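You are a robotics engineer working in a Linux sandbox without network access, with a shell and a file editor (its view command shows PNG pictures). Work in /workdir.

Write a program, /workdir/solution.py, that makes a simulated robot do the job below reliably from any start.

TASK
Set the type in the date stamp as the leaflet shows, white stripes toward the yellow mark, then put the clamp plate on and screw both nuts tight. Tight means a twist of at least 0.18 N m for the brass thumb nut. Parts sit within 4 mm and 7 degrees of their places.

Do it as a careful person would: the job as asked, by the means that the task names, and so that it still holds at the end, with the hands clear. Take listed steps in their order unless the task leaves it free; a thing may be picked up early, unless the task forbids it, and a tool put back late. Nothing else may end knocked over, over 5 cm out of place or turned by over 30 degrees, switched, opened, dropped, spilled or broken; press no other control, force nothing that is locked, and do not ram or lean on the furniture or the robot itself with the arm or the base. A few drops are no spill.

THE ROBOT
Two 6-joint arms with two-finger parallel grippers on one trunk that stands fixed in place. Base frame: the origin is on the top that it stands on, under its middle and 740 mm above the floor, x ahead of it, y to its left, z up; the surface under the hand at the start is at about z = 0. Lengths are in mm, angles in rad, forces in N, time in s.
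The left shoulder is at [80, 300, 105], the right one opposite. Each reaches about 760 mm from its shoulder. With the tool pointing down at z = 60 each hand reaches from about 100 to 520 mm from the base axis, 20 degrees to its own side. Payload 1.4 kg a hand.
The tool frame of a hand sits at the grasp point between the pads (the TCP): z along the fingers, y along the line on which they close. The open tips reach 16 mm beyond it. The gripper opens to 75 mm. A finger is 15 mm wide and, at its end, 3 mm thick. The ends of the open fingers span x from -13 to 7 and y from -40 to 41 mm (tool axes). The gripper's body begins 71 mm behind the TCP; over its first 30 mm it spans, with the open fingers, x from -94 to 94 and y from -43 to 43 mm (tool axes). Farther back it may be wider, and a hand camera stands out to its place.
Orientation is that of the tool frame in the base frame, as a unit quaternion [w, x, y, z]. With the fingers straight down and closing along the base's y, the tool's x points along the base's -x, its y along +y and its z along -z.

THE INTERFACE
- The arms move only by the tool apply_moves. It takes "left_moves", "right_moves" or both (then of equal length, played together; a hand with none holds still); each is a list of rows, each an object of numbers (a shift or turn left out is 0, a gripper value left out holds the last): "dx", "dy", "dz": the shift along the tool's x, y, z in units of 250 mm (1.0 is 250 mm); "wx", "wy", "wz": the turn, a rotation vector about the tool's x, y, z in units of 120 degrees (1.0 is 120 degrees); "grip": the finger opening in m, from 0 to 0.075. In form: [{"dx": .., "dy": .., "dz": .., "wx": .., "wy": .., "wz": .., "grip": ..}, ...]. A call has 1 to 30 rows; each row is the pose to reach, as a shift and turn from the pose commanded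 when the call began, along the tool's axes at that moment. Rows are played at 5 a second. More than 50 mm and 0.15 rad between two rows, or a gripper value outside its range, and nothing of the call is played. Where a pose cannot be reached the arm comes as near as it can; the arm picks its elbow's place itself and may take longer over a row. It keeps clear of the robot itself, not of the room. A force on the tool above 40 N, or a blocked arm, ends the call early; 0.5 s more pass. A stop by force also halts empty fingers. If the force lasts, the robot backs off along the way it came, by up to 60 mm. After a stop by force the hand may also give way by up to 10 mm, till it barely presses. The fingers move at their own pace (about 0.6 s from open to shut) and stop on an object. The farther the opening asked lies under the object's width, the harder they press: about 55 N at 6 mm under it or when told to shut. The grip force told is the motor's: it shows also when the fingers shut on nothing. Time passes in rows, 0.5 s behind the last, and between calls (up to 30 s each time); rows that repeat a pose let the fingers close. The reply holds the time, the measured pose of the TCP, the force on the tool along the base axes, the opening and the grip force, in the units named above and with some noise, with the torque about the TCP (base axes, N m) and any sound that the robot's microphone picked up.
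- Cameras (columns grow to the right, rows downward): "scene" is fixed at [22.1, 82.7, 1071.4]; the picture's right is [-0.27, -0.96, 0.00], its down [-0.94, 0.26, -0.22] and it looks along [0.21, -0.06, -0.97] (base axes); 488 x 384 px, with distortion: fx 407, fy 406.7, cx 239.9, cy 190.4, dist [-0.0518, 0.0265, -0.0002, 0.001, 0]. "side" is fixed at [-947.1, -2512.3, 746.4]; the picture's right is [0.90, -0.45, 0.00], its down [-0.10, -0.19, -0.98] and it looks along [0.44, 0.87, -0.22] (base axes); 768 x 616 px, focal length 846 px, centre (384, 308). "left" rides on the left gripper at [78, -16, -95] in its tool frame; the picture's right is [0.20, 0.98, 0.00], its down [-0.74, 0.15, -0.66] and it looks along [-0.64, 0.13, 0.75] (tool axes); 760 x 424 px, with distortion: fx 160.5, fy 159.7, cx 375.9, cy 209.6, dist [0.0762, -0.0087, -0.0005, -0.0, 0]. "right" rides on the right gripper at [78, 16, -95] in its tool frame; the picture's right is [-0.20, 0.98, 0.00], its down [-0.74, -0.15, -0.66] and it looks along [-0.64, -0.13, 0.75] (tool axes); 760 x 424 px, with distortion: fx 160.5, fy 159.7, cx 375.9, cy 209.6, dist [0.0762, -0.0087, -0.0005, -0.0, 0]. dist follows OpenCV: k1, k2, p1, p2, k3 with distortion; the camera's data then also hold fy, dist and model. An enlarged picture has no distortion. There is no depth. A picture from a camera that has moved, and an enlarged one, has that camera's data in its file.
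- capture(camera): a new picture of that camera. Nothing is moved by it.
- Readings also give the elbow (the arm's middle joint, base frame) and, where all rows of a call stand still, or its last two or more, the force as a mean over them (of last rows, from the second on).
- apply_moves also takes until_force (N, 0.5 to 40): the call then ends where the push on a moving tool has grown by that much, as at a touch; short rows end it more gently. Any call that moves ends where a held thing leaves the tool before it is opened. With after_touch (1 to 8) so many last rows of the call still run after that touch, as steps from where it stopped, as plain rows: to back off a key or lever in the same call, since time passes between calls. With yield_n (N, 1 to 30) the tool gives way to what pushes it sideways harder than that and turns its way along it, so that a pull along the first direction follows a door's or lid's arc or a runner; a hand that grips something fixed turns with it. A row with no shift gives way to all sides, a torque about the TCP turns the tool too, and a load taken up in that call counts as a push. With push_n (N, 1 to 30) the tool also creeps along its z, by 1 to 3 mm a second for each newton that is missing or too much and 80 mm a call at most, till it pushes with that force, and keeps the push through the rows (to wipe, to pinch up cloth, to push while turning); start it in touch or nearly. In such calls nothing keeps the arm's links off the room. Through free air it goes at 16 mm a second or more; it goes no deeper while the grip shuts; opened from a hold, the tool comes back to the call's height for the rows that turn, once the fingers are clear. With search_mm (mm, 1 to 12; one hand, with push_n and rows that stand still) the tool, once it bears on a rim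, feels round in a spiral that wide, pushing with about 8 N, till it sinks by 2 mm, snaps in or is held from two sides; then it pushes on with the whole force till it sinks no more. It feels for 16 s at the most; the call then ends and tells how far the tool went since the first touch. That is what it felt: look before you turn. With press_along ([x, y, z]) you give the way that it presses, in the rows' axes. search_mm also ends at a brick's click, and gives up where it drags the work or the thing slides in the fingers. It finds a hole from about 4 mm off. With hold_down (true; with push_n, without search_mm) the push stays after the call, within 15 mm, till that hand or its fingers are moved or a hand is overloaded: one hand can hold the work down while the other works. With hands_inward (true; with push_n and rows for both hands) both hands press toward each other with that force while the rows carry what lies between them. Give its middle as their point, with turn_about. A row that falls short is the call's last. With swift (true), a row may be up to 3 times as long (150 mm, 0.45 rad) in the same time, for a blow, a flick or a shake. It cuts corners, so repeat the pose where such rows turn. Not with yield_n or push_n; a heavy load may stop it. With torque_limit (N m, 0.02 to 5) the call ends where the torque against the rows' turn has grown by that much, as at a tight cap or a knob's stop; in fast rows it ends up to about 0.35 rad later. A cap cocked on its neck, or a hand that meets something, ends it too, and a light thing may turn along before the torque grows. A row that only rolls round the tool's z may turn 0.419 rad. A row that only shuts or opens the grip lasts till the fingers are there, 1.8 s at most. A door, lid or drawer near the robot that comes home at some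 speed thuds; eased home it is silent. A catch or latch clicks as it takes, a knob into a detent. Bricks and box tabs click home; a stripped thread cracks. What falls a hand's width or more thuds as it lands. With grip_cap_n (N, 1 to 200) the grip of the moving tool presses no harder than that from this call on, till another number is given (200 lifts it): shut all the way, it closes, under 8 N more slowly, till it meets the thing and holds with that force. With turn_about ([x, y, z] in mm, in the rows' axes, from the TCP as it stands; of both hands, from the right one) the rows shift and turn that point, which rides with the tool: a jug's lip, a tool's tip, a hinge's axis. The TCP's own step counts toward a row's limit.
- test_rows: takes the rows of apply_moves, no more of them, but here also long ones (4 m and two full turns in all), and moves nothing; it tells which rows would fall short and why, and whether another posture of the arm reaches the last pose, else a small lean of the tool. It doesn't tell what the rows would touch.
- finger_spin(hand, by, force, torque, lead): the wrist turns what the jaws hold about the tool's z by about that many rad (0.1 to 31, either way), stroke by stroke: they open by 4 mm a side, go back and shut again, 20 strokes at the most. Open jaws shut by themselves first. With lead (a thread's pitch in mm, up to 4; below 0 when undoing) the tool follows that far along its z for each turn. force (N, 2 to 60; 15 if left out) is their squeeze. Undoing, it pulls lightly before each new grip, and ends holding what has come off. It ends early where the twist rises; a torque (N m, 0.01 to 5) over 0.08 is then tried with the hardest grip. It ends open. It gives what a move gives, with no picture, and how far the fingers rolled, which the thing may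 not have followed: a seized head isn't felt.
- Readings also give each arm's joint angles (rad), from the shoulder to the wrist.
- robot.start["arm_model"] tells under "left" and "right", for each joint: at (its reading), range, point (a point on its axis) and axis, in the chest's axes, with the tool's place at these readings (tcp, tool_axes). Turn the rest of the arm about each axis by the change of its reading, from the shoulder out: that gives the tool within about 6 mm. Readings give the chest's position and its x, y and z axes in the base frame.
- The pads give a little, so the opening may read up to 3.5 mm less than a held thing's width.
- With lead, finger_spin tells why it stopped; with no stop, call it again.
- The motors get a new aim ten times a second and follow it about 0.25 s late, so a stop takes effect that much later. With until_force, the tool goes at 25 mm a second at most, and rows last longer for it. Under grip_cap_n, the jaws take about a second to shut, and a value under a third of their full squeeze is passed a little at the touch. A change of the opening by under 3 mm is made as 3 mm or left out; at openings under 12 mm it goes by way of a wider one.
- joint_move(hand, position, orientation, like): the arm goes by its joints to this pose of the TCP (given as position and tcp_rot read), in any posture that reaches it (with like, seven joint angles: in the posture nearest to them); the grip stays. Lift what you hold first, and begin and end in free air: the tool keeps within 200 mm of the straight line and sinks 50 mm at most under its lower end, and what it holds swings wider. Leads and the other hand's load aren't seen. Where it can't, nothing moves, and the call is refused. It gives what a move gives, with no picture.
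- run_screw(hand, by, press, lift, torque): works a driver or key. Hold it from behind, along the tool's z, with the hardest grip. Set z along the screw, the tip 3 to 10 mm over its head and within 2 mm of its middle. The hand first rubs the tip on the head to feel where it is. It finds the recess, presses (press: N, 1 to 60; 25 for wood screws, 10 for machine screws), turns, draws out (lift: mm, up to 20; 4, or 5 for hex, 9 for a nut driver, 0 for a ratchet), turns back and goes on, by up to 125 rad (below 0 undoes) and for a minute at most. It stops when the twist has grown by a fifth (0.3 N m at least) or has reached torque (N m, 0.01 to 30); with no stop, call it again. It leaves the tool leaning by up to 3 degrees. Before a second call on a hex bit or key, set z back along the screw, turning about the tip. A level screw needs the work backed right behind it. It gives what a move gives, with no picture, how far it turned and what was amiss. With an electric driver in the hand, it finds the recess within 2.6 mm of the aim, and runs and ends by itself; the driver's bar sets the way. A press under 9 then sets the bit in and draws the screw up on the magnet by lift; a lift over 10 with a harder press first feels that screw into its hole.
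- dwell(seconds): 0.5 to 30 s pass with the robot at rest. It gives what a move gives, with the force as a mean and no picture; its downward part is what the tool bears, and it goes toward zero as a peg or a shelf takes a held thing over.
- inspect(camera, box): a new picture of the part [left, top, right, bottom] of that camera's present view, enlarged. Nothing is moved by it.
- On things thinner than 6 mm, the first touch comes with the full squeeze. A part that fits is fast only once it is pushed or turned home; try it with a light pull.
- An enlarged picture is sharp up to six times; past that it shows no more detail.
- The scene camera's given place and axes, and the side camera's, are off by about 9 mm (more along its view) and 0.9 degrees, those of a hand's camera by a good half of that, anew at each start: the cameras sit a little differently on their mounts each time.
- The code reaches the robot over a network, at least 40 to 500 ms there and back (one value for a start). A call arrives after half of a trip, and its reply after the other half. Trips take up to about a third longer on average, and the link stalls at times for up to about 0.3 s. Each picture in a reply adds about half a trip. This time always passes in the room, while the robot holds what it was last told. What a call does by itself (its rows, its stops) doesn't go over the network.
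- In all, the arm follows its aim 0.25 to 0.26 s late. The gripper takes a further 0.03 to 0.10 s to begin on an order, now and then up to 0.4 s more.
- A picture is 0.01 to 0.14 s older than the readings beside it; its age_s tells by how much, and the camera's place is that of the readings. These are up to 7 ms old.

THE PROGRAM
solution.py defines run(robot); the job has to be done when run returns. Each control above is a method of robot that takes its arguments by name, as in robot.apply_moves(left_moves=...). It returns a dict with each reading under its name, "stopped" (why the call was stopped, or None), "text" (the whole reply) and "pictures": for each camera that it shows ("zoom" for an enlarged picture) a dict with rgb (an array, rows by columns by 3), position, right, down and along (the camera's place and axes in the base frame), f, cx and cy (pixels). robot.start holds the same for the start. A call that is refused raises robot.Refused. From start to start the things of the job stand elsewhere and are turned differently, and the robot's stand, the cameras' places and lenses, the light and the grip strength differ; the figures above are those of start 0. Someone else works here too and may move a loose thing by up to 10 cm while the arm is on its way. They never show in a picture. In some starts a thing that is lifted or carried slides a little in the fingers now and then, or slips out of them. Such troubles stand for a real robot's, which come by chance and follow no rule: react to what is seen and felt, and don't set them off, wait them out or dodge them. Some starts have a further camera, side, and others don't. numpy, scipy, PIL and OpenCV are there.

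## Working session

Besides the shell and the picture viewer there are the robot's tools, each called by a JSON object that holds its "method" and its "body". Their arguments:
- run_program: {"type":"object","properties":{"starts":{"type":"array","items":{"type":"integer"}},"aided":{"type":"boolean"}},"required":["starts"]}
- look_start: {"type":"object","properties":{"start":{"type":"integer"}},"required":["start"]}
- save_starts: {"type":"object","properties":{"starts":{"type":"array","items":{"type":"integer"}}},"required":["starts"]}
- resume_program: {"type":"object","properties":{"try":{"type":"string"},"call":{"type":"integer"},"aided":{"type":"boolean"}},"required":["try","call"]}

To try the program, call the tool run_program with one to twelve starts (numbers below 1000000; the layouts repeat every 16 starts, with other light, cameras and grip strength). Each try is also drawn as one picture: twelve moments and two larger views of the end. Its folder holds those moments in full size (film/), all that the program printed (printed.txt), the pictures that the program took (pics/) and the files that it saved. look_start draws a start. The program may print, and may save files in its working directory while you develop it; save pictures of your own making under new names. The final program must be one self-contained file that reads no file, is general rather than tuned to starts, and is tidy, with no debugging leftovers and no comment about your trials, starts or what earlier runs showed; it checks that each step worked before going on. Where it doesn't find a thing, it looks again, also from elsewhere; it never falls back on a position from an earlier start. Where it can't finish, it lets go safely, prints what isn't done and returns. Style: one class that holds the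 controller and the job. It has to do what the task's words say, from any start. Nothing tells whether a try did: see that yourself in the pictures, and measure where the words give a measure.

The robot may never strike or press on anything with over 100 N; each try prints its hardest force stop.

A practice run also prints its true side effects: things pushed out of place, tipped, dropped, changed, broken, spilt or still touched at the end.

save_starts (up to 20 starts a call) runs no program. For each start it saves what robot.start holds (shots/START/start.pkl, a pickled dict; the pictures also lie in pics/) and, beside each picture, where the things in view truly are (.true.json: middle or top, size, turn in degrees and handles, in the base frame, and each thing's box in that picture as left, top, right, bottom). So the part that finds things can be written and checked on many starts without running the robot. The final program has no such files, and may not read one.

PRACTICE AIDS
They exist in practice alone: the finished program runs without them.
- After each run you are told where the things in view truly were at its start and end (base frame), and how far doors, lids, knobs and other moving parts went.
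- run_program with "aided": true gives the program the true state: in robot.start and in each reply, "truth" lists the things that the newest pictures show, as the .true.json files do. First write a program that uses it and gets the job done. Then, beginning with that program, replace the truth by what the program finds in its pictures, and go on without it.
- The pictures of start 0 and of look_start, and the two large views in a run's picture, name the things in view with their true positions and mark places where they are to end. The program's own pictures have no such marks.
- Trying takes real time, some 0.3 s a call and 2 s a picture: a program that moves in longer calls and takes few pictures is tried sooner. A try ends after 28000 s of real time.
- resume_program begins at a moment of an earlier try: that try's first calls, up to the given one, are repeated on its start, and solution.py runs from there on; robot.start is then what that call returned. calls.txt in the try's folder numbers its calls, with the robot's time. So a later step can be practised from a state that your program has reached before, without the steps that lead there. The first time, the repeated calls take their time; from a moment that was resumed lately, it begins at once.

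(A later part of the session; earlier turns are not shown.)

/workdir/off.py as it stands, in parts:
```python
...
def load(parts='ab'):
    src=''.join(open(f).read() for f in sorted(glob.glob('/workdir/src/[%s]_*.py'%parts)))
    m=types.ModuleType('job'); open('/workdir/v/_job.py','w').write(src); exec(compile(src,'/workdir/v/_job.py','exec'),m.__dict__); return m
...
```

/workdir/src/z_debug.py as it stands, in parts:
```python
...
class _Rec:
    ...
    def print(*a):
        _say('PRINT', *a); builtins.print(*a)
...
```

```bash
cd /workdir; cat src/c_move.py
```

```text
    # ---------------------------------------------------------------------- keeping clear

    @staticmethod
    def spheres(arm, joints, gap):
        """Centres and radii of spheres that cover an arm, for one posture or many."""
        frames = arm_frames(arm.base, joints)
        wrist = [(WRIST, 0, 0, 36), (66, 0, 64, 41), (0, 0, 0, 40)]
        forearm = [(x, 0, 60, 36) for x in (50, 95, 140, 185)] + [(8, 0, 32, 55)]
        upper_arm = [(0, 0, 255, 50)] + [(0, 0, z, 36) for z in (200, 150, 100, 50, 0)]
        groups = [np.array(group) for group in
                  (hand_spheres(arm.side, gap), wrist, forearm, upper_arm, [(0, 0, -62, 40)])]
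        centres = [carry(frames[k], group[:, :3]) for k, group in zip((6, 3, 2, 1, 0), groups)]
        return np.concatenate(centres, -2), np.vstack(groups)[:, 3]

    def room(self, centres, radii, spare=()):
        """How far groups of spheres stay from the fixtures and the parts, beyond the margins."""
        obstacles = [(planes, 3) for planes, _ in self.body] + list(self.fixtures.values())
        for part in self.parts:
            if part.known and part not in spare and part.parent not in self.arms:
                to_part = inv(self.where(part))
                obstacles += [(planes @ to_part, 2.0) for planes in part.shape.solids]
        return outside(obstacles, centres, radii)

    def partner(self, arm):
        return self.arms[arm is self.arms[0]]

    def own_clearance(self, arm, postures, gap, alone=False):
        """The room between an arm and the rest of the robot, which judges that by its readings."""
        spheres = self.spheres(arm, postures - arm.offset, gap)
        hand = stretch(spheres, np.flatnonzero(spheres[1][GRIPPER_PART] > 10))
        upper, upper_radii = stretch(spheres, UPPER_PART)
        room = np.minimum(apart(*hand, upper, upper_radii + GUARDS),
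                          apart(*stretch(spheres, WRIST_PART), upper, upper_radii + 20))
        frames = arm_frames(arm.base, postures - arm.offset)
        room = np.minimum(room, (inv(frames[0]) @ frames[4])[..., 0, 3] - 60)    # the wrist's lead
        other, moving = self.partner(arm), stretch(spheres, MOVING_PART)
        others, radii = self.spheres(other, other.reading, other.gap)
        guards = np.maximum(np.pad(GUARDS, (len(radii) - len(GUARDS), 0)), 22)
        others = stretch((others, radii + guards), FIXED_PART if alone else radii > 10)
        room = np.min([room, apart(*moving, *others), outside(self.body, *moving)], 0)
        for posture, excess in arm.refusals:
            room = room - excess * np.exp(-np.square(postures - posture).sum(-1) / 0.3)
        return room

    def clearance(self, arm, postures, gap, spare=(), loaded=True, alone=False):
        """The room round an arm and its load; `alone` supposes the other arm to make way."""
        room = self.own_clearance(arm, postures, gap, alone)
        spheres = self.spheres(arm, postures, gap)
        centres, radii = stretch(spheres, MOVING_PART)
        if loaded and arm.held is not None:
            tools = arm_frames(arm.base, postures)[-1]
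            points = carry(tools @ arm.held.local, arm.held.shape.point[::6])
            small = np.ones(points.shape[-2])
            other = self.partner(arm)
            others = self.spheres(other, self.posture(other), other.gap)
            others = stretch(others, FIXED_PART) if alone else others
            room = np.min([room, apart(points, 4 * small, *stretch(spheres, UPPER_PART)),
                           apart(points, 12 * small, *others)], 0)
            centres, radii = np.concatenate([centres, points], -2), np.r_[radii, small]
        floor = 0 if all(part.known for part in self.parts) else 35    # over what isn't found yet
        room = np.minimum(room, (centres[..., 2] - radii).min(-1) - floor)
        return np.minimum(room, self.room(centres, radii, spare))

    @staticmethod
    def leeway(arm, postures):
        """How far postures are from the joints' limits; negative where there is no posture."""
        readings = postures - arm.offset
        margins = np.minimum(readings - arm.lowest, arm.highest - readings)
        return np.nan_to_num(margins.min(-1), nan=-1)

    @staticmethod
    def subdivide(arm, postures, shift, turn):
        """Postures along a path that is straight in the joints, in steps no larger than given."""
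        result = [postures[0]]
        for first, second in zip(postures, postures[1:]):
            tools = arm_frames(arm.base, np.linspace(first, second, 17))[-1]
            shifts = norm(np.diff(tools[:, :3, 3], axis=0), axis=1) / shift
            turns = norm(np.diff(tools[:, :3, :3], axis=0), axis=(1, 2)) / 2 ** 0.5 / turn
            way = np.r_[0, np.cumsum(np.maximum(shifts, turns) + 1e-6)]
            marks = np.linspace(0, way[-1], int(way[-1]) + 2)[1:]
            shares = np.interp(marks, way, np.linspace(0, 1, 17))
            result += list(first + shares[:, None] * (second - first))
        return np.array(result)

    def route(self, arm, goal, gap):
        """Postures that lead to the goal with room to spare; None if no way is found."""
        ends = np.array([self.posture(arm), goal])
        rooms = self.clearance(arm, ends, gap)
        places = arm_frames(arm.base, ends)[-1][:, :3, 3]
        lifts = np.array([(0, -0.5 / reach, -0.5 / 280, 0.3 / 280, 0, 0)
                          for reach in norm((places - arm.base[:3, 3])[:, :2], axis=1)])
        heights = [(0, 0), (0, 30), (30, 0), (30, 30), (60, 60), (100, 100)]
        best = Record(cost=np.inf)
        for trial in range(600):
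            scatter = self.random.normal(size=(4, 6)) * (0.3, 0.3, 0.3, 0.2, 0.2, 0.6)
            if trial < 40 or trial % 4 == 0:
                plain = trial < len(heights)
                height = heights[trial] if plain else self.random.uniform(0, 120, 2)
                stops = np.linspace(*(ends + lifts * np.reshape(height, (2, 1))), 4)
                stops[1:3] += (scatter[0] + scatter[1:3] / 2) * (0 if plain else min(trial / 40, 2))
            else:
                stops = best.stops + scatter * self.random.uniform(size=(4, 1)) ** 3
            stops = np.clip(stops, np.minimum(arm.lowest + arm.offset + 0.03, ends.min(0)),
                            np.maximum(arm.highest + arm.offset - 0.03, ends.max(0)))
            postures = self.subdivide(arm, [ends[0], *stops, goal], 12, 0.08)
            distances = norm(arm_frames(arm.base, postures)[-1][:, :3, 3] - places[:, None], axis=2)
            needed, wished = (np.minimum((rooms[:, None] + rate * distances).min(0), most) - 2
                              for rate, most in ((0.03, 6), (0.15, 14)))
            room = self.clearance(arm, postures, gap)
            lack = np.maximum(needed - room, 0).sum()
            cost = 100 + lack if lack else (wished - room).max()
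            if cost < best.cost:
                best = Record(cost=cost, stops=stops)
            if best.cost < trial / 10:
                break
        return self.corners([ends[0], *best.stops, goal]) if best.cost < 100 else None

    @staticmethod
    def corners(path):
        """A path from its second posture on, with a halt at each bend, lest the arm cut it."""
        path = [path[0], *(b for a, b in zip(path, path[1:]) if norm(b - a) > 1e-6)]
        bends = [b for a, b, c in zip(path, path[1:], path[2:])
                 if unit(b - a) @ unit(c - b) < 0.999]
        return [*np.repeat(np.reshape(bends, (-1, 6)), 2, 0), path[-1]]

    # ----------------------------------------------------------------------------- moving

    def call(self, control, **arguments):
        """Use a control of the robot and take in its readings."""
        try:
            reply = getattr(self.robot, control)(**arguments)
        except self.robot.Refused as refusal:
            raise RuntimeError(f"{control} was refused: {refusal}") from refusal
        for arm in self.arms:
            self.read(arm, reply)
        return reply

    def play(self, arm, commands, gap=None, **options):
        """Command these joint readings, one a row; tells whether no torque limit ended the move."""
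        twisting = "torque_limit" in options
        for first in range(0, len(commands), 22):
            path = np.array([arm.command, *commands[first:first + 22]])
            tools = arm_frames(arm.base, path)[-1]
            steps = np.array([between(tools[0], tool) for tool in tools[1:]])
            steps /= np.repeat([250, np.radians(120)], 3)
            rows = [dict(zip(("dx", "dy", "dz", "wx", "wy", "wz"), row)) for row in steps.tolist()]
            if gap is not None:
                rows[0]["grip"] = min(float(gap), 75) / 1000
            reply = self.call("apply_moves", **{arm.name + "_moves": rows}, **options)
            arm.command = path[-1]
            if (reply["stopped"] or "out of reach" in reply["text"]
                    or abs(arm.reading - arm.command).max() > (0.3 if twisting else 0.09)):
                arm.command, arm.astray = arm.reading, True
                if "would meet" in reply["text"]:
                    self.shy_away(arm, path)
                elif twisting:
                    return False
                raise RuntimeError(f"the {arm.name} arm stopped short")
        return True

    def shy_away(self, arm, path):
        """The robot wouldn't come closer to itself: note the place, and go back a little."""
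        here = self.posture(arm)
        arm.refusals.append((here, max(self.own_clearance(arm, here, arm.gap), 0) + 5))
        self.regain(arm, path[max(norm(path - arm.reading, axis=1).argmin() - 2, 0)])

    def follow(self, arm, postures, gap=None, pace=38, free=True, **options):
        """Move through true postures. Each joint's command leads by what friction holds it back."""
        path = np.array([arm.reading, *(np.array(postures) - arm.offset - arm.drift)])
        extreme = turning = arm.reading
        commands = [arm.command]
        for aim in self.subdivide(arm, path, pace, 0.125)[1:]:
            ahead = (aim - extreme) * (2 * arm.rising - 1)
            turns = ahead < -0.003
            arm.rising = arm.rising ^ turns
            turning = np.where(turns, extreme, turning)
            extreme = np.where(turns | (ahead > 0), aim, extreme)
            commands.append(aim - arm.lag[arm.rising, range(6)])
        arrived = self.play(arm, self.subdivide(arm, commands, 47, 0.142)[1:], gap, **options)
        if free and abs(arm.reading - aim).max() < 0.025:
            surprise = np.where(abs(aim - turning) > 0.006, arm.reading - aim, 0)
            arm.lag += 0.1 * surprise
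            arm.lag[arm.rising, range(6)] += 0.15 * surprise
        return arrived

    def settle(self, arm, target, tolerance=0.7):
        """Nudge the joints that fall short of a pose nearby: they stick and slip."""
        for _ in range(4):
            miss = between(self.where(arm), target)
            if norm(miss * (1, 1, 0, 30, 30, 60)) < tolerance and abs(miss[2]) < 2:
                return
            need = self.reach(arm, target) - self.posture(arm)
            back = need * (2 * arm.rising - 1) < 0
            turns = back & (abs(need) > 0.0025)
            arm.rising = arm.rising ^ turns
            lead = np.where(turns, -0.7 * arm.lag[arm.rising, range(6)], arm.command - arm.reading)
            self.play(arm, [arm.reading + lead + need * (turns | ~back)])

    def reach(self, arm, tool):
        posture = arm_joints(arm.base, tool)
        if self.leeway(arm, posture).min() < 0.004:
            raise RuntimeError(f"a pose is out of the {arm.name} arm's reach")
        return posture

    def glide(self, arm, target, gap=None, pace=10, free=True):
        """Move the tool along a straight line."""
        here = self.where(arm)
        step = between(here, target)
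        count = int(max(norm(step[:3]) / pace, norm(step[3:]) / 0.1)) + 1
        tools = np.array([moved(here, step * k / count) for k in range(1, count + 1)])
        self.follow(arm, self.reach(arm, tools), gap, 1.2 * pace, free)

    def rise(self, arm, height):
        """Lift the tool straight up; where its reach ends, the shoulder does the rest."""
        heights = np.linspace(0, height, int(height / 12) + 2)
        postures = [self.posture(arm)]
        for step in heights[1:]:
            posture = arm_joints(arm.base, pose(step * Z) @ self.where(arm))
            if self.leeway(arm, posture) < 0.01:
                distance = norm((self.where(arm) - arm.base)[:2, 3])
                posture = postures[-1] - heights[1] / distance * np.eye(6)[1]
            postures.append(posture)
        self.follow(arm, postures[1:], pace=15, free=False)

    def grip(self, arm, gap):
        self.play(arm, [arm.command], gap)

    def regain(self, arm, readings=None):
        """After a stop the commanded pose isn't known; a move by the joints sets it anew."""
        if arm.astray:
            tool = arm_frames(arm.base, arm.reading if readings is None else readings)[-1]
            orientation = np.roll(Rotation.from_matrix(tool[:3, :3]).as_quat(), 1)
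            self.call("joint_move", hand=arm.name, position=tool[:3, 3].tolist(),
                      orientation=orientation.tolist(), like=list(arm.angles))
            arm.command, arm.astray = arm_joints(arm.base, tool), False

    def make_way(self, arm, postures):
        """Move the other arm off if it is near these postures."""
        other = self.partner(arm)
        others = stretch(self.spheres(other, self.posture(other), other.gap), MOVING_PART)
        if apart(*self.spheres(arm, np.array(postures), 75), *others).min() < 50:
            self.park(other, away_from=postures)

    def travel(self, arm, goal, gap=None):
        """Go to a posture, round all that is in the way; the other arm makes way if it has to."""
        self.regain(arm)
        width = max(arm.gap, gap or 0)
        self.make_way(arm, [goal])
        path = self.route(arm, goal, width)
        if path is None:
            straight = self.subdivide(arm, [self.posture(arm), goal], 80, 1)
            self.park(self.partner(arm), away_from=straight)
            path = self.route(arm, goal, width)
        if path is None:
            raise RuntimeError(f"no way is free for the {arm.name} arm")
        self.follow(arm, path, gap)

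    def park(self, arm, swing=0.0, away_from=()):
        """Fold an arm up, swung about that far inward, and clear of these postures of the other."""
        self.regain(arm)
        other = self.partner(arm)
        swings = np.outer(np.linspace(-1.5, 1.5, 21), np.eye(6)[0])
        postures = np.vstack([FOLDED + swings, RAISED + swings])
        merit = (5 * np.minimum(self.clearance(arm, postures, 75), 20)
                 - 15 * abs(postures[:, 0] + arm.side * swing) + 25 * postures[:, 2])
        moving = stretch(self.spheres(arm, postures, 75), MOVING_PART)
        for posture in away_from:
            distance = apart(*moving, *self.spheres(other, posture, 75))
            merit += 2 * np.minimum(distance, 60) / len(away_from)
        for goal in postures[np.argsort(-merit)[:4]]:
            if norm(goal - self.posture(arm)) < 0.1:
                return
            path = self.route(arm, goal, arm.gap)
            if path is not None:
                self.follow(arm, path)
                return

    # --------------------------------------------------------------------------- planning

    def grasp_costs(self, arm, part, places, grasps, seating=False):
        """What it costs to have each grasp on a part at each place, and at which of its twins."""
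        twins = part.shape.twins
        tools = (places[:, None] @ twins)[:, :, None] @ np.array([grasp.tool for grasp in grasps])
        away = tools.copy()
        away[..., :3, 3] += 42 * (Z if seating else -tools[..., :3, 2])
        postures = arm_joints(arm.base, np.array([tools, away]))
        slack = 0.02 if part.parent is arm else 0
        leeway = self.leeway(arm, postures).min(0) + slack
        tilt = np.arccos(np.clip(-tools[..., 2, 2], -1, 1))
        costs = np.full(tilt.shape, np.inf)
        widths = np.array([grasp.width for grasp in grasps])
        spare = [part, self.holder, self.plate] if seating and part not in self.blocks else [part]
        for width in set(widths):
            fit = (leeway > 0.04) & (tilt < 1.1) & (widths == width)
            if fit.any():
                room = self.clearance(arm, postures[:, fit], width + 8, spare, loaded=False,
                                      alone=True).min(0) + 100 * slack
                costs[fit] = np.where(room > 0, 0.6 * np.exp(-room / 5), np.inf)
        costs += 0.2 * (widths > widths[0])
        if seating and part in self.nuts:    # there has to be room for the first turn
            turnable = np.all([np.roll(costs, k, 1) < np.inf for k in range(4)], 0)
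            strokes = turnable.sum(1, keepdims=True)
            costs += np.where(strokes > 0, 0.4 * np.maximum(4 - strokes, 0), np.inf)
        costs += (8 if seating else 0.8) * tilt ** 2 + 0.4 * np.exp(-np.maximum(leeway, 0) / 0.12)
        for name, failure in part.failures:
            near = norm((tools - failure)[..., :3, :] * (60, 60, 60, 1), axis=(-1, -2)) < 15
            costs += 0.7 * near * (name == arm.name)
        return costs.min(1), costs.argmin(1)

    def relay_places(self, part, rests):
        """Poses on free stretches of the table where a part can be set down to be taken anew."""
        shape = part.shape
        spots = box(np.arange(-60, 640, 30), np.arange(-560, 560, 30), [15])
        spots = spots[(np.c_[spots, np.ones(len(spots))] @ self.table.T).max(1) < -25]
        merit = np.minimum(self.room(spots[:, None], np.zeros(1), [part]), shape.radius + 40)
        for arm in self.arms:
            distance = norm((spots - arm.base[:3, 3])[:, :2], axis=1)
            merit -= 0.08 * np.maximum(abs(distance - 320) - 80, 0)
        merit -= 0.03 * norm(spots - self.where(part)[:3, 3], axis=1)
        turns = spins(12)[:, None] @ np.array(rests)
        places = []
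        for _ in range(9):
            spot = spots[merit.argmax()]
            merit[norm(spots - spot, axis=1) < 80] = -np.inf
            places += list(pose(spot * (1, 1, 0)) @ turns.reshape(-1, 4, 4))
        points = carry(np.array(places), shape.point[::4])
        inside = (points @ self.table[:, :3].T + self.table[:, 3]).max((1, 2)) < 0
        room = self.room(points, np.zeros(points.shape[1]), [part])
        return np.array(places)[inside & (room > 10)]

    def free_seats(self, part):
        """The poses on the holder that a part may take."""
        return [seat for seat in part.places
                if not any(other is not part and other.parent is self.holder and other.known
                           and other.shape.colour == part.shape.colour
                           and norm((other.local - seat)[:3, 3]) < 8 for other in self.parts)]

    def relay_costs(self, arm, part, goals, places, grasps):
        """The costs and twins of grasp_costs, for goals on the holder and places on the table."""
        return map(np.vstack, zip(self.grasp_costs(arm, part, goals, grasps, seating=True),
                                  self.grasp_costs(arm, part, places, grasps)))

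    def plan(self, part):
        """The next move toward a part's seat: an arm and a grasp or, if it is held, where it goes.

        It tries the direct way first, then by setting the part down upright, then in any way.
        """
        seats = self.free_seats(part)
        goals = self.where(self.holder) @ np.array(seats)
        grasps = part.shape.grasps
        # A block that stands free turns with the closing pads, so it may be taken a little askew.
        standing = part in self.blocks and part.parent is None
        twists = np.array([0, -0.2, 0.2, -0.4, 0.4] if standing else [0])
        middle = self.middle(part)
        starts = np.array([pose(middle, twist * Z) @ pose(-middle) @ self.where(part)
                           for twist in twists])
        for rests in ([], part.shape.rests[:1], part.shape.rests):
            places = self.relay_places(part, rests) if rests else goals[:0]
            costs = np.hstack([next(self.relay_costs(arm, part, goals, places, grasps))
                               for arm in self.arms])
            value = np.r_[np.zeros(len(goals)), np.full(len(places), np.inf)]
            for _ in range(4):
                onward = (costs + value[:, None]).min(0) + 1
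                value[len(goals):] = (costs + onward).min(1)[len(goals):]
            if part.parent in self.arms:
                hold = Record(tool=inv(part.local), width=part.parent.gap)
                own, twins = self.relay_costs(part.parent, part, goals, places, [hold])
                total = own[:, 0] + value + 1
            else:
                own, twins = np.concatenate([self.grasp_costs(arm, part, starts, grasps)
                                             for arm in self.arms], -1)
                total = (own + onward + 4 * abs(twists)[:, None]).ravel()
            best = total.argmin()
            if total[best] < (np.inf if rests else 2.4):
                twin = part.shape.twins[int(twins.flat[best])]
                if part.parent in self.arms:
                    return Record(seated=best < len(goals), place=[*seats, *places][best] @ twin)
                twist, side, choice = np.unravel_index(best, (len(twists), 2, len(grasps)))
                tool = inv(self.where(part)) @ starts[twist] @ twin @ grasps[choice].tool
                return Record(arm=self.arms[side], width=grasps[choice].width, tool=tool)
        return None

    def viewpoint(self, arms, parts, weights):
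        """An arm and a posture from which its camera sees many of the parts, and their marks."""
        places = np.array([self.where(part) for part in parts])
        targets = np.array([self.middle(part) for part in parts])
        best = Record(merit=-np.inf)
        for arm in arms:
            postures = self.random.uniform((-1.7, -0.7, -0.9, 0, -0.5, -1.9),
                                           (1.7, 1.1, 1.0, 1.5, 0.5, 1.9), (9000, 6))
            tools = arm_frames(arm.base, postures)[-1]
            keep = (abs(tools[:, 2, 3] - 150) < 55) & (tools[:, 2, 2] < -0.75)
            keep &= self.leeway(arm, postures) > 0.06
            postures, cameras = postures[keep], tools[keep] @ self.cameras[arm.name].local
            seen = carry(inv(cameras), targets)
            distance = norm(seen, axis=2)
            across, down = np.moveaxis(seen[..., :2] / np.maximum(seen[..., 2:], 1), -1, 0)
            visible = (abs(across) < 1.2) & (down > -0.85) & (down < -0.25) & (distance < 420)
            eyes = np.moveaxis(carry(inv(places), cameras[:, :3, 3]), 0, 1)
            worth = np.where([part.shape.mark is not None for part in parts],
                             np.clip(abs(eyes[..., 1]) / distance ** 2 * 800 - 0.8, 0.1, 1), 0.5)
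            merit = (visible * worth) @ weights - 0.15 * norm(postures - self.posture(arm), axis=1)
            merit[self.clearance(arm, postures, 75, alone=True) < 25] = -np.inf
            k = merit.argmax()
            if merit[k] > best.merit:
                shown = [parts[i] for i in np.argsort(-worth[k] * weights) if visible[k, i]]
                best = Record(merit=merit[k], arm=arm, posture=postures[k], parts=shown)
        if best.merit == -np.inf:
            raise RuntimeError("there is no place to look from")
        return best
```

```bash
cd /workdir; for r in 135 137; do grep -n -B6 -A3 "stopped short" runs/045_start$r/trace.txt | cut -c1-230; echo ======; done
```

```text
1050- 582 p214  760.8     follow left [281.4 -34.   59.9] err [-0.3  1.2  2.2] mrad [  5.   9. -23.  18.  -2. -63.] [0 0 1 0 0 1] gap 24.7 F [2.5, -3.0, 1.3] M 0.38
1051- 583 p214  761.6     follow left [281.5 -33.9  60.1] err [-0.2  1.2  2.3] mrad [  4.  -1.  -8.   3.   1. -61.] [0 0 1 0 0 1] gap 24.7 F [3.9, -4.3, 0.9] M 0.35
1052- 584 p214  762.5     follow left [281.8 -34.   60.1] err [0.  1.2 2.4] mrad [  4.  -2.  -7.   1.   1. -66.] [0 0 1 0 0 1] gap 24.7 F [3.4, -5.9, 3.1] M 0.44
1053- 585 p214  763.3     follow left [281.9 -33.9  60.1] err [0.2 1.3 2.4] mrad [  6.  -6.  -2.  -4.  -3. -63.] [0 0 1 0 0 1] gap 24.7 F [4.2, -5.7, 1.1] M 0.51
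1054- 585 p214  763.3    TURN True 35 twist 0.51 [0.08, 0.11, 0.07] z 38.5
1055- 586 p214  765.2   REPLY apply_moves ["left hand out of reach, approached as far as the arm can: row 1 (row 1: the arm can't take that pose from this posture; short by 0.0 mm and 0.07 rad)"]
1056: 586 p214  765.2 PRINT Trouble: the left arm stopped short.
1057- 586 p214  765.2  > recover left
1058- 587 p214  766.0     grip left 43.7 43.7
1059- 588 p214  767.2     follow left [278.3 -38.   95.3] err [-4.4 -4.8  5.3] mrad [-13.   2. -26.  17.  -6.  -1.] [0 0 0 1 0 1] gap 43.7 F [-0.8, 1.2, -2.4] M -0.02
--
1067- 594 p216  777.0     follow left [281.7 -35.8  59. ] err [ 0.  -1.1 -0. ] mrad [-3.  6. -9.  6.  4. -4.] [1 1 1 0 1 1] gap 37.7 F [1.0, -1.3, 2.0] M 0.08
1068- 595 p216  778.0     grip left 0 24.6
1069- 596 p216  778.9     follow left [281.5 -35.3  57.9] err [-0.1 -0.6 -0.6] mrad [ -2.  -1.   4.   0.  -0. -37.] [1 1 1 0 1 1] gap 24.6 F [-2.7, 0.3, 1.6] M 0.38
1070- 597 p216  779.7     follow left [281.6 -35.5  58.1] err [ 0.  -0.7 -0.4] mrad [ -3.   2.  -2.   7.   0. -47.] [1 1 0 0 1 1] gap 24.6 F [-6.6, 4.6, -2.9] M 0.49
1071- 597 p216  779.7    TURN True 35 twist 0.49 [0.08, 0.11, 0.07] z 38.8
1072- 598 p216  781.1   REPLY apply_moves ["left hand out of reach, approached as far as the arm can: row 1 (row 1: the arm can't take that pose from this posture; short by 0.0 mm and 0.052 rad)"]
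1073: 598 p216  781.1 PRINT Trouble: the left arm stopped short.
1074- 598 p216  781.1  > recover left
1075- 599 p216  782.1     grip left 43.6 43.6
1076- 600 p216  783.4     follow left [286.6 -37.8  93. ] err [ 5.5 -2.2  3. ] mrad [  6.  11. -28.   7.   2.   9.] [1 0 0 1 1 1] gap 43.6 F [-1.7, 1.4, -2.3] M 0.05
--
1084- 605 p218  788.1     follow left [279.8 -35.9  59.1] err [-1.5 -1.4  0.2] mrad [-3. -3.  5. -6. -5. -3.] [0 1 1 0 0 1] gap 37.6 F [1.7, -2.4, 1.2] M 0.03
1085- 606 p218  789.1     grip left 0 24.5
1086- 607 p218  790.0     follow left [281.9 -34.8  58.2] err [ 0.6 -0.3 -0.2] mrad [  1.  -3.   6.  -3.  -2. -37.] [1 1 0 1 1 1] gap 24.5 F [-5.2, 3.7, -2.5] M 0.4
1087- 608 p218  790.8     follow left [281.9 -34.9  58.3] err [ 0.7 -0.4 -0.1] mrad [  0.  -3.   6.  -0.  -2. -50.] [1 1 0 1 1 1] gap 24.5 F [-4.3, 3.6, -2.2] M 0.49
1088- 608 p218  790.8    TURN True 35 twist 0.49 [0.08, 0.11, 0.07] z 38.7
1089- 609 p218  792.7   REPLY apply_moves ["left hand out of reach, approached as far as the arm can: row 1 (row 1: the arm can't take that pose from this posture; short by 0.0 mm and 0.052 rad)"]
1090: 609 p218  792.7 PRINT Trouble: the left arm stopped short.
1091- 609 p218  792.7  > recover left
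1092- 610 p218  793.5     grip left 44.5 44.5
1093- 611 p218  794.7     follow left [282.3 -33.4  87.9] err [ 1.1  2.1 -2.1] mrad [ 5.  2.  5. -1.  1.  4.] [1 0 0 1 1 1] gap 44.5 F [0.4, 0.0, -4.3] M -0.01
======
1032- 562 p178  757.9     follow left [136.5 189.   60.5] err [ 0.6 -0.9  0.5] mrad [ 4. 10. -9.  6. -2. -5.] [0 1 0 1 1 1] gap 24.7 F [-1.2, 5.5, -1.6] M 0.03
1033- 563 p178  762.4     follow left [129.5 188.6  61.9] err [ 0.8 -3.1  2.1] mrad [-0. -2. -9. -1.  9. -1.] [0 0 1 0 1 1] gap 24.7 F [1.8, -3.0, 1.7] M 0.09
1034- 564 p178  763.4     follow left [129.1 189.3  62. ] err [ 0.8 -3.5  2.2] mrad [-0. -9. -5. -4. 11.  7.] [0 0 1 0 1 1] gap 24.7 F [-1.0, -2.0, 2.7] M 0.05
1035- 564 p178  763.4    TURN False 31 twist 0.05 [0.03, 0.09, 0.05] z 41.1
1036- 565 p178  764.4     grip left 38 37.7
1037- 566 p178  765.3   REPLY apply_moves ["left hand out of reach, approached as far as the arm can: row 1 (row 1: the arm would meet the robot's body; short by 3.0 mm and 0.017 rad)"]
1038: 567 p178  766.1 PRINT Trouble: the left arm stopped short.
1039- 567 p178  766.1  > recover left
1040- 568 p178  767.1     grip left 43.7 43.7
1041- 569 p178  768.4     follow left [128.7 191.1  91.6] err [-0.5 -0.6  1.6] mrad [ 2. -5. -8.  3. -3. -8.] [1 0 0 1 0 0] gap 43.7 F [2.6, -0.3, -1.4] M -0.07
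======
```

```bash
cd /workdir; sed -n 1040,1125p runs/045_start135/trace.txt | cut -c1-200; python3 - <<'E'
import pickle,numpy as np
log,_=pickle.load(open('runs/045_start135/log.pkl','rb'))
for k in (583,584,585,586,595,596,597,606,607,608):
    n,kw,r=log[k]; print(k+1,n,str(kw)[:260],r.get('left_joint angles'),r.get('t')); 
print(log[585][2]['text'])
s=pickle.load(open('shots/0/start.pkl','rb')); print(s['arm_model']['left']['range'])
E
```

```text
 574 p213  747.3     follow left [279.8 -36.2  59.5] err [-1.7 -1.4  0.7] mrad [-2. -1. -1.  1. -7. -1.] [0 0 1 0 0 0] gap 38.4 F [3.5, -4.3, 1.5] M -0.06
 575 p214  747.3     fit nut 1 left sup 0.90 share 1.00 surp 0.3 [-0.5 -0.3 -0.  -0.   0.   0.1]
 575 p214  747.3    look left nut 1 True [104.1  -0.1  38.5  -0.    0.  -83.1] facing 0
 576 p214  748.5     grip left 0 24.7
 577 p214  753.2     follow left [279.4 -33.5  59.3] err [-2.3  1.7  1.3] mrad [ 0. -3.  2. 11. -5. -5.] [0 1 0 1 1 1] gap 24.7 F [-6.1, 7.9, 0.4] M 0.07
 578 p214  757.5   REPLY apply_moves ['stopped in row 13 (left hand): the torque grew by the amount asked; the commanded pose is now the measured one']
 578 p214  757.5     follow left [282.1 -32.7  60.1] err [0.4 2.5 2.4] mrad [  23.   64. -111.   52.    2. -384.] [0 0 1 0 1 1] gap 24.7 F [-1.1, 2.8, -0.7] M -0.11
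 579 p214  758.3     follow left [281.8 -33.6  60. ] err [0.1 1.5 2.2] mrad [  3.   1. -10.  11.   3. -33.] [0 0 1 0 1 1] gap 24.7 F [3.1, -5.5, 2.3] M 0.18
 580 p214  759.2     follow left [281.9 -33.6  60.2] err [0.1 1.5 2.4] mrad [  4.   5. -17.  14.   3. -53.] [0 0 1 0 1 1] gap 24.7 F [1.7, -4.4, 1.0] M 0.22
 581 p214  760.0     follow left [281.8 -33.8  60.3] err [0.1 1.4 2.5] mrad [  3.   4. -15.  12.   5. -56.] [0 0 1 0 1 1] gap 24.7 F [3.8, -7.0, 2.5] M 0.36
 582 p214  760.8     follow left [281.4 -34.   59.9] err [-0.3  1.2  2.2] mrad [  5.   9. -23.  18.  -2. -63.] [0 0 1 0 0 1] gap 24.7 F [2.5, -3.0, 1.3] M 0.38
 583 p214  761.6     follow left [281.5 -33.9  60.1] err [-0.2  1.2  2.3] mrad [  4.  -1.  -8.   3.   1. -61.] [0 0 1 0 0 1] gap 24.7 F [3.9, -4.3, 0.9] M 0.35
 584 p214  762.5     follow left [281.8 -34.   60.1] err [0.  1.2 2.4] mrad [  4.  -2.  -7.   1.   1. -66.] [0 0 1 0 0 1] gap 24.7 F [3.4, -5.9, 3.1] M 0.44
 585 p214  763.3     follow left [281.9 -33.9  60.1] err [0.2 1.3 2.4] mrad [  6.  -6.  -2.  -4.  -3. -63.] [0 0 1 0 0 1] gap 24.7 F [4.2, -5.7, 1.1] M 0.51
 585 p214  763.3    TURN True 35 twist 0.51 [0.08, 0.11, 0.07] z 38.5
 586 p214  765.2   REPLY apply_moves ["left hand out of reach, approached as far as the arm can: row 1 (row 1: the arm can't take that pose from this posture; short by 0.0 mm and 0.07 rad)"]
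 586 p214  765.2 PRINT Trouble: the left arm stopped short.
 586 p214  765.2  > recover left
 587 p214  766.0     grip left 43.7 43.7
 588 p214  767.2     follow left [278.3 -38.   95.3] err [-4.4 -4.8  5.3] mrad [-13.   2. -26.  17.  -6.  -1.] [0 0 0 1 0 1] gap 43.7 F [-0.8, 1.2, -2.4] M -0.02
 589 p214  768.1  > recover right
 589 p214  768.1  > tighten nut 1
 591 p214  774.6     follow left [280.8 -36.2  94.2] err [-0.9 -1.  -0.6] mrad [-4.  3. -2.  2.  1. -8.] [1 0 1 0 1 0] gap 37.7 F [2.0, -3.4, -0.1] M -0.05
 592 p215  774.6     fit clamp plate left sup 0.90 share 0.68 surp 2.1 [ 2.1  2.4 -0.2 -0.1  0.1  0.3]
 592 p215  774.6    holder left True [ 385.9  -29.5    0.3    0.     0.2 -177.2]
 593 p216  774.6     fit nut 1 left sup 0.89 share 1.00 surp 0.4 [ 0.   0.4  0.5  0.  -0.  -0. ]
 593 p216  774.6    look left nut 1 True [104.2  -0.1  38.8  -0.    0.  -83.1] facing 0
 594 p216  777.0     follow left [281.7 -35.8  59. ] err [ 0.  -1.1 -0. ] mrad [-3.  6. -9.  6.  4. -4.] [1 1 1 0 1 1] gap 37.7 F [1.0, -1.3, 2.0] M 0.08
 595 p216  778.0     grip left 0 24.6
 596 p216  778.9     follow left [281.5 -35.3  57.9] err [-0.1 -0.6 -0.6] mrad [ -2.  -1.   4.   0.  -0. -37.] [1 1 1 0 1 1] gap 24.6 F [-2.7, 0.3, 1.6] M 0.38
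 597 p216  779.7     follow left [281.6 -35.5  58.1] err [ 0.  -0.7 -0.4] mrad [ -3.   2.  -2.   7.   0. -47.] [1 1 0 0 1 1] gap 24.6 F [-6.6, 4.6, -2.9] M 0.49
 597 p216  779.7    TURN True 35 twist 0.49 [0.08, 0.11, 0.07] z 38.8
 598 p216  781.1   REPLY apply_moves ["left hand out of reach, approached as far as the arm can: row 1 (row 1: the arm can't take that pose from this posture; short by 0.0 mm and 0.052 rad)"]
 598 p216  781.1 PRINT Trouble: the left arm stopped short.
 598 p216  781.1  > recover left
 599 p216  782.1     grip left 43.6 43.6
 600 p216  783.4     follow left [286.6 -37.8  93. ] err [ 5.5 -2.2  3. ] mrad [  6.  11. -28.   7.   2.   9.] [1 0 0 1 1 1] gap 43.6 F [-1.7, 1.4, -2.3] M 0.05
 601 p216  784.2  > recover right
 601 p216  784.2  > tighten nut 1
 602 p216  785.7     follow left [279.9 -34.2  93.8] err [-1.8  0.5 -1.2] mrad [-5.  2.  0.  6.  4. -6.] [0 0 1 1 1 0] gap 37.6 F [2.5, -3.1, 2.0] M -0.06
 603 p217  785.7     fit clamp plate left sup 0.96 share 0.68 surp 1.1 [-1.7 -1.4  0.1 -0.1  0.  -0.3]
 603 p217  785.7    holder left True [ 385.5  -29.5    0.3    0.     0.2 -177.2]
 604 p218  785.7     fit nut 1 left sup 0.87 share 1.00 surp 0.1 [ 0.1  0.3 -0.1 -0.  -0.  -0. ]
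 604 p218  785.7    look left nut 1 True [104.2  -0.1  38.7  -0.    0.  -83.1] facing 0
 605 p218  788.1     follow left [279.8 -35.9  59.1] err [-1.5 -1.4  0.2] mrad [-3. -3.  5. -6. -5. -3.] [0 1 1 0 0 1] gap 37.6 F [1.7, -2.4, 1.2] M 0.03
 606 p218  789.1     grip left 0 24.5
 607 p218  790.0     follow left [281.9 -34.8  58.2] err [ 0.6 -0.3 -0.2] mrad [  1.  -3.   6.  -3.  -2. -37.] [1 1 0 1 1 1] gap 24.5 F [-5.2, 3.7, -2.5] M 0.4
 608 p218  790.8     follow left [281.9 -34.9  58.3] err [ 0.7 -0.4 -0.1] mrad [  0.  -3.   6.  -0.  -2. -50.] [1 1 0 1 1 1] gap 24.5 F [-4.3, 3.6, -2.2] M 0.49
 608 p218  790.8    TURN True 35 twist 0.49 [0.08, 0.11, 0.07] z 38.7
 609 p218  792.7   REPLY apply_moves ["left hand out of reach, approached as far as the arm can: row 1 (row 1: the arm can't take that pose from this posture; short by 0.0 mm and 0.052 rad)"]
 609 p218  792.7 PRINT Trouble: the left arm stopped short.
 609 p218  792.7  > recover left
 610 p218  793.5     grip left 44.5 44.5
 611 p218  794.7     follow left [282.3 -33.4  87.9] err [ 1.1  2.1 -2.1] mrad [ 5.  2.  5. -1.  1.  4.] [1 0 0 1 1 1] gap 44.5 F [0.4, 0.0, -4.3] M -0.01
 612 p218  795.6  > recover right
 612 p218  795.6  > tighten nut 1
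 613 p218  796.5     follow left [281.3 -33.4  92.9] err [ 0.  1. -2.] mrad [1. 5. 1. 2. 1. 2.] [0 0 0 1 1 0] gap 38.5 F [0.4, 0.8, -3.3] M -0.04
 614 p219  796.5     fit clamp plate left sup 0.99 share 0.68 surp 0.1 [ 0.3 -0.1  0.1 -0.1  0.  -0. ]
 614 p219  796.5    holder left True [ 385.4  -29.4    0.3    0.     0.2 -177.3]
 615 p220  796.5     fit nut 1 left sup 0.89 share 1.00 surp 0.1 [ 0.1  0.1 -0.2 -0.   0.  -0. ]
 615 p220  796.5    look left nut 1 True [104.2  -0.1  38.5  -0.    0.  -83.1] facing 0
 616 p220  798.8     follow left [281.3 -34.8  58.8] err [ 0.1 -0.6 -0. ] mrad [-2.  5. -8.  7.  3. -2.] [0 1 1 0 1 0] gap 38.5 F [0.4, -0.9, 2.6] M -0.02
 617 p220  799.9     grip left 0 24.4
 618 p220  800.7     follow left [281.2 -34.6  58. ] err [-0.1 -0.3 -0.3] mrad [ -2.  -1.   2.   3.   1. -35.] [0 1 0 1 1 1] gap 24.4 F [-0.7, 2.1, -2.1] M 0.41
 619 p220  801.5     follow left [282.4 -34.3  57.8] err [ 1.1  0.  -0.5] mrad [ -1.   1.  -1.   7.   3. -56.] [1 1 0 1 1 1] gap 24.4 F [-2.2, 1.8, -2.5] M 0.55
 619 p220  801.5    TURN True 35 twist 0.55 [0.08, 0.11, 0.07] z 38.5
 620 p220  802.6     grip left 38 38.4
 621 p220  804.0     follow left [281.8 -32.1  97.3] err [0.7 1.1 3.1] mrad [ 3. -6. -3.  5.  1.  5.] [1 0 0 1 1 1] gap 38.4 F [0.1, -0.5, -2.9] M 0.02
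 622 p221  804.0     fit clamp plate left sup 0.90 share 0.70 surp 1.0 [ 1.6  1.1  0.  -0.   0.   0.2]
 622 p221  804.0    holder left True [ 385.7  -29.3    0.3    0.     0.2 -177.4]
 623 p222  804.0     fit nut 1 left sup 0.85 share 1.00 surp 0.2 [ 0.2  0.3  0.  -0.  -0.  -0. ]
 623 p222  804.0    look left nut 1 True [104.2  -0.1  38.5  -0.    0.  -83.1] facing 0
 623 p222  804.0  > recover left
 623 p222  804.0  > recover right
 623 p222  804.0 INSTALL nut 2 call 623 offsets [array([-0. ,  0.5, -1. ,  0.6,  0.7,  4.6]), array([ 0.4, -0.3,  0.5, -0.6, -1.9,  6.9])]
 623 p222  804.0  plan nut 2 ('right', array([  -0. ,   -4.9,   18. , -114. ,  114. ,   24.2]), 26)
 623 p222  804.0  > pick nut 2
 623 p222  804.0  > park left
 624 p222  810.0     follow left [273.7 299.7 181.1] err [-0.1 -0.3  1.6] mrad [ 0. -7. -0. -2. -2.  1.] [1 0 1 0 0 1] gap 38.4 F [3.8, -1.4, 3.1] M 0.07
 625 p222  813.5     follow right [212.1 -49.4  57.9] err [3.4 1.2 1.3] mrad [ -8.  10. -15.   5.   1.   2.] [1 1 1 0 1 0] gap 41.8 F [1.4, 0.9, 2.4] M -0.11
 626 p223  813.5     fit nut 2 right sup 0.90 share 1.00 surp 0.2 [-1.3 -0.8  1.3  0.2  0.1 -0. ]
 626 p223  813.5     fit nut 2 right sup 0.64 share 1.00 surp 2.0 [ 4.1 -3.4 -4.3 -0.4 -0.2  0. ]
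 626 p223  813.5     fit nut 2 right sup 0.59 share 1.00 surp 4.7 [ 8.3 -1.1 10.4 -0.6 -0.1 -0. ]
 626 p223  813.5    identify brass [206. -28.  12.] nut 2 [208.5 -28.6   0.2  -0.2   0.   -0. ] 0
 626 p223  813.5    look right nut 2 True [208.5 -28.6   0.2  -0.2   0.   -0. ] facing 0
 627 p223  815.0     follow right [210.  -43.2  41.4] err [ 1.4  1.2 -1.5] mrad [-3. 13. -7. -2.  0. 10.] [1 1 1 0 1 1] gap 41.8 F [0.4, -0.6, 1.3] M -0.03
584 apply_moves {'left_moves': [{'dx': 0.0005832894461204887, 'dy': -6.768316492116355e-05, 'dz': 0.00011789893683990726, 'wx': 2.9486602043949818e-05, 'wy': -6.4750477903136036e-06, 'wz': 0.019230306261152283}], 'torque_limit': 1} [1.08, 0.585, 0.0, 1.321, 1.222, 1.559, -0.976] 762.5
585 apply_moves {'left_moves': [{'dx': 0.0003415731435335374, 'dy': -0.00012145510747188837, 'dz': 0.0001564834184679569, 'wx': 2.9218088830840934e-05, 'wy': -7.5977505047335716e-06, 'wz': 0.01923030624107228}], 'torque_limit': 1} [1.082, 0.572, 0.0, 1.34, 1.211, 1.555, -1.019] 763.3
586 apply_moves {'left_moves': [{'dx': 1.1368683772161603e-16, 'dy': 1.1368683772161603e-16, 'dz': 2.842170943040401e-17, 'wx': -1.0467489400977489e-18, 'wy': 9.408992274810452e-19, 'wz': -2.1509323773587633e-17, 'grip': 0.038}]} [1.079, 0.572, 0.0, 1.34, 1.213, 1.557, -1.016] 765.2
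587 apply_moves {'left_moves': [{'dx': -1.1368683772161603e-16, 'dy': 0.0, 'dz': 0.0, 'wx': 1.8300570640199782e-19, 'wy': 1.3581606041856797e-18, 'wz': 3.2736238718869073e-17, 'grip': 0.0437}]} [1.079, 0.572, 0.0, 1.34, 1.213, 1.557, -1.016] 766.0
596 apply_moves {'left_moves': [{'dx': -0.0006977083739433852, 'dy': 0.000337290665747787, 'dz': 0.0020379980317567, 'wx': 0.000301570113560567, 'wy': 0.00012573552070904479, 'wz': 0.019279181232330966}], 'torque_limit': 1} [0.878, 0.454, 0.0, 1.532, 1.155, 1.559, 1.972] 778.9
597 apply_moves {'left_moves': [{'dx': 0.009183921974018346, 'dy': -0.022859766785552665, 'dz': -0.022845032278047624, 'wx': 0.009718293540696987, 'wy': 0.0034022741729840583, 'wz': 0.01928695796188944}], 'torque_limit': 1} [0.878, 0.461, 0.0, 1.52, 1.162, 1.559, 1.943] 779.7
598 apply_moves {'left_moves': [{'dx': 5.684341886080802e-17, 'dy': 0.0, 'dz': 0.0, 'wx': -7.652601855926207e-19, 'wy': -6.841993478706551e-19, 'wz': 1.0589252265208029e-17, 'grip': 0.038}]} [0.878, 0.461, 0.0, 1.52, 1.162, 1.559, 1.944] 781.1
607 apply_moves {'left_moves': [{'dx': -0.016145205950495553, 'dy': -0.013990786423583586, 'dz': -0.016424554354566426, 'wx': 0.0034726691877061022, 'wy': -0.007359529764322319, 'wz': 0.01653899914825046}], 'torque_limit': 1} [0.88, 0.449, 0.0, 1.538, 1.148, 1.557, 1.97] 790.0
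608 apply_moves {'left_moves': [{'dx': 0.0005073575047399572, 'dy': 1.6928461005136342e-05, 'dz': -1.3578572589892702e-05, 'wx': 3.864012693322008e-06, 'wy': 3.029311827019466e-06, 'wz': 0.019230792744071273}], 'torque_limit': 1} [0.878, 0.456, 0.0, 1.529, 1.154, 1.555, 1.941] 790.8
609 apply_moves {'left_moves': [{'dx': 0.0, 'dy': 0.0, 'dz': 0.0, 'wx': 1.6018584464831355e-19, 'wy': 8.368352540124064e-20, 'wz': -2.6594675449378812e-17, 'grip': 0.038}]} [0.881, 0.454, 0.0, 1.529, 1.154, 1.555, 1.944] 792.7
t: 765.2
left_position: [277.4, -31.7, 60.2]
left_tcp_rot: [0.008, 0.866, 0.499, -0.007]
left_contact_force: [-0.1, 0.3, 0.3]
left_mean force: [0.49, -0.35, 0.06]
left_moment: [-0.03, 0.0, 0.0]
left_finger_gap: 37.7
left_gripper_force: 0.0
left_joint angles: [1.079, 0.572, 0.0, 1.34, 1.213, 1.557, -1.016]
left_elbow: [137.0, 156.1, 326.8]
left hand out of reach, approached as far as the arm can: row 1 (row 1: the arm can't take that pose from this posture; short by 0.0 mm and 0.07 rad)
right_position: [304.0, -303.4, 389.8]
right_tcp_rot: [0.472, -0.054, 0.88, -0.017]
right_contact_force: [0.0, -0.2, -0.5]
right_mean force: [-0.09, 0.14, 0.15]
right_moment: [0.01, -0.03, 0.02]
right_finger_gap: 37.7
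right_gripper_force: 0.1
right_joint angles: [-0.017, -0.368, 0.0, 1.21, 1.316, 1.534, -0.12]
right_elbow: [-15.0, -299.1, 351.1]
left joints allow a turn about the tool's z of: [1.047, -3.142]
chest position: [0.2, -0.1, 105.0]
chest axes: [[1.0, 0.0, 0.0], [0.0, 1.0, 0.0], [0.0, 0.0, 1.0]]
[[-2.58309, 3.01942], [-1.53589, 2.05949], [0.0, 0.0], [0.03491, 3.05433], [-1.53589, 1.53589], [0.03491, 3.10669], [-2.05949, 2.05949]]
```

```bash
cd /workdir; ls v | head -80
```

```text
007_start1.pkl
007_start3.pkl
_job.py
a.png
all.png
b.png
blk.pkl
c.png
cal.pkl
cams.pkl
m.png
m0.png
m1.png
m2.png
m3.png
studref.pkl
```

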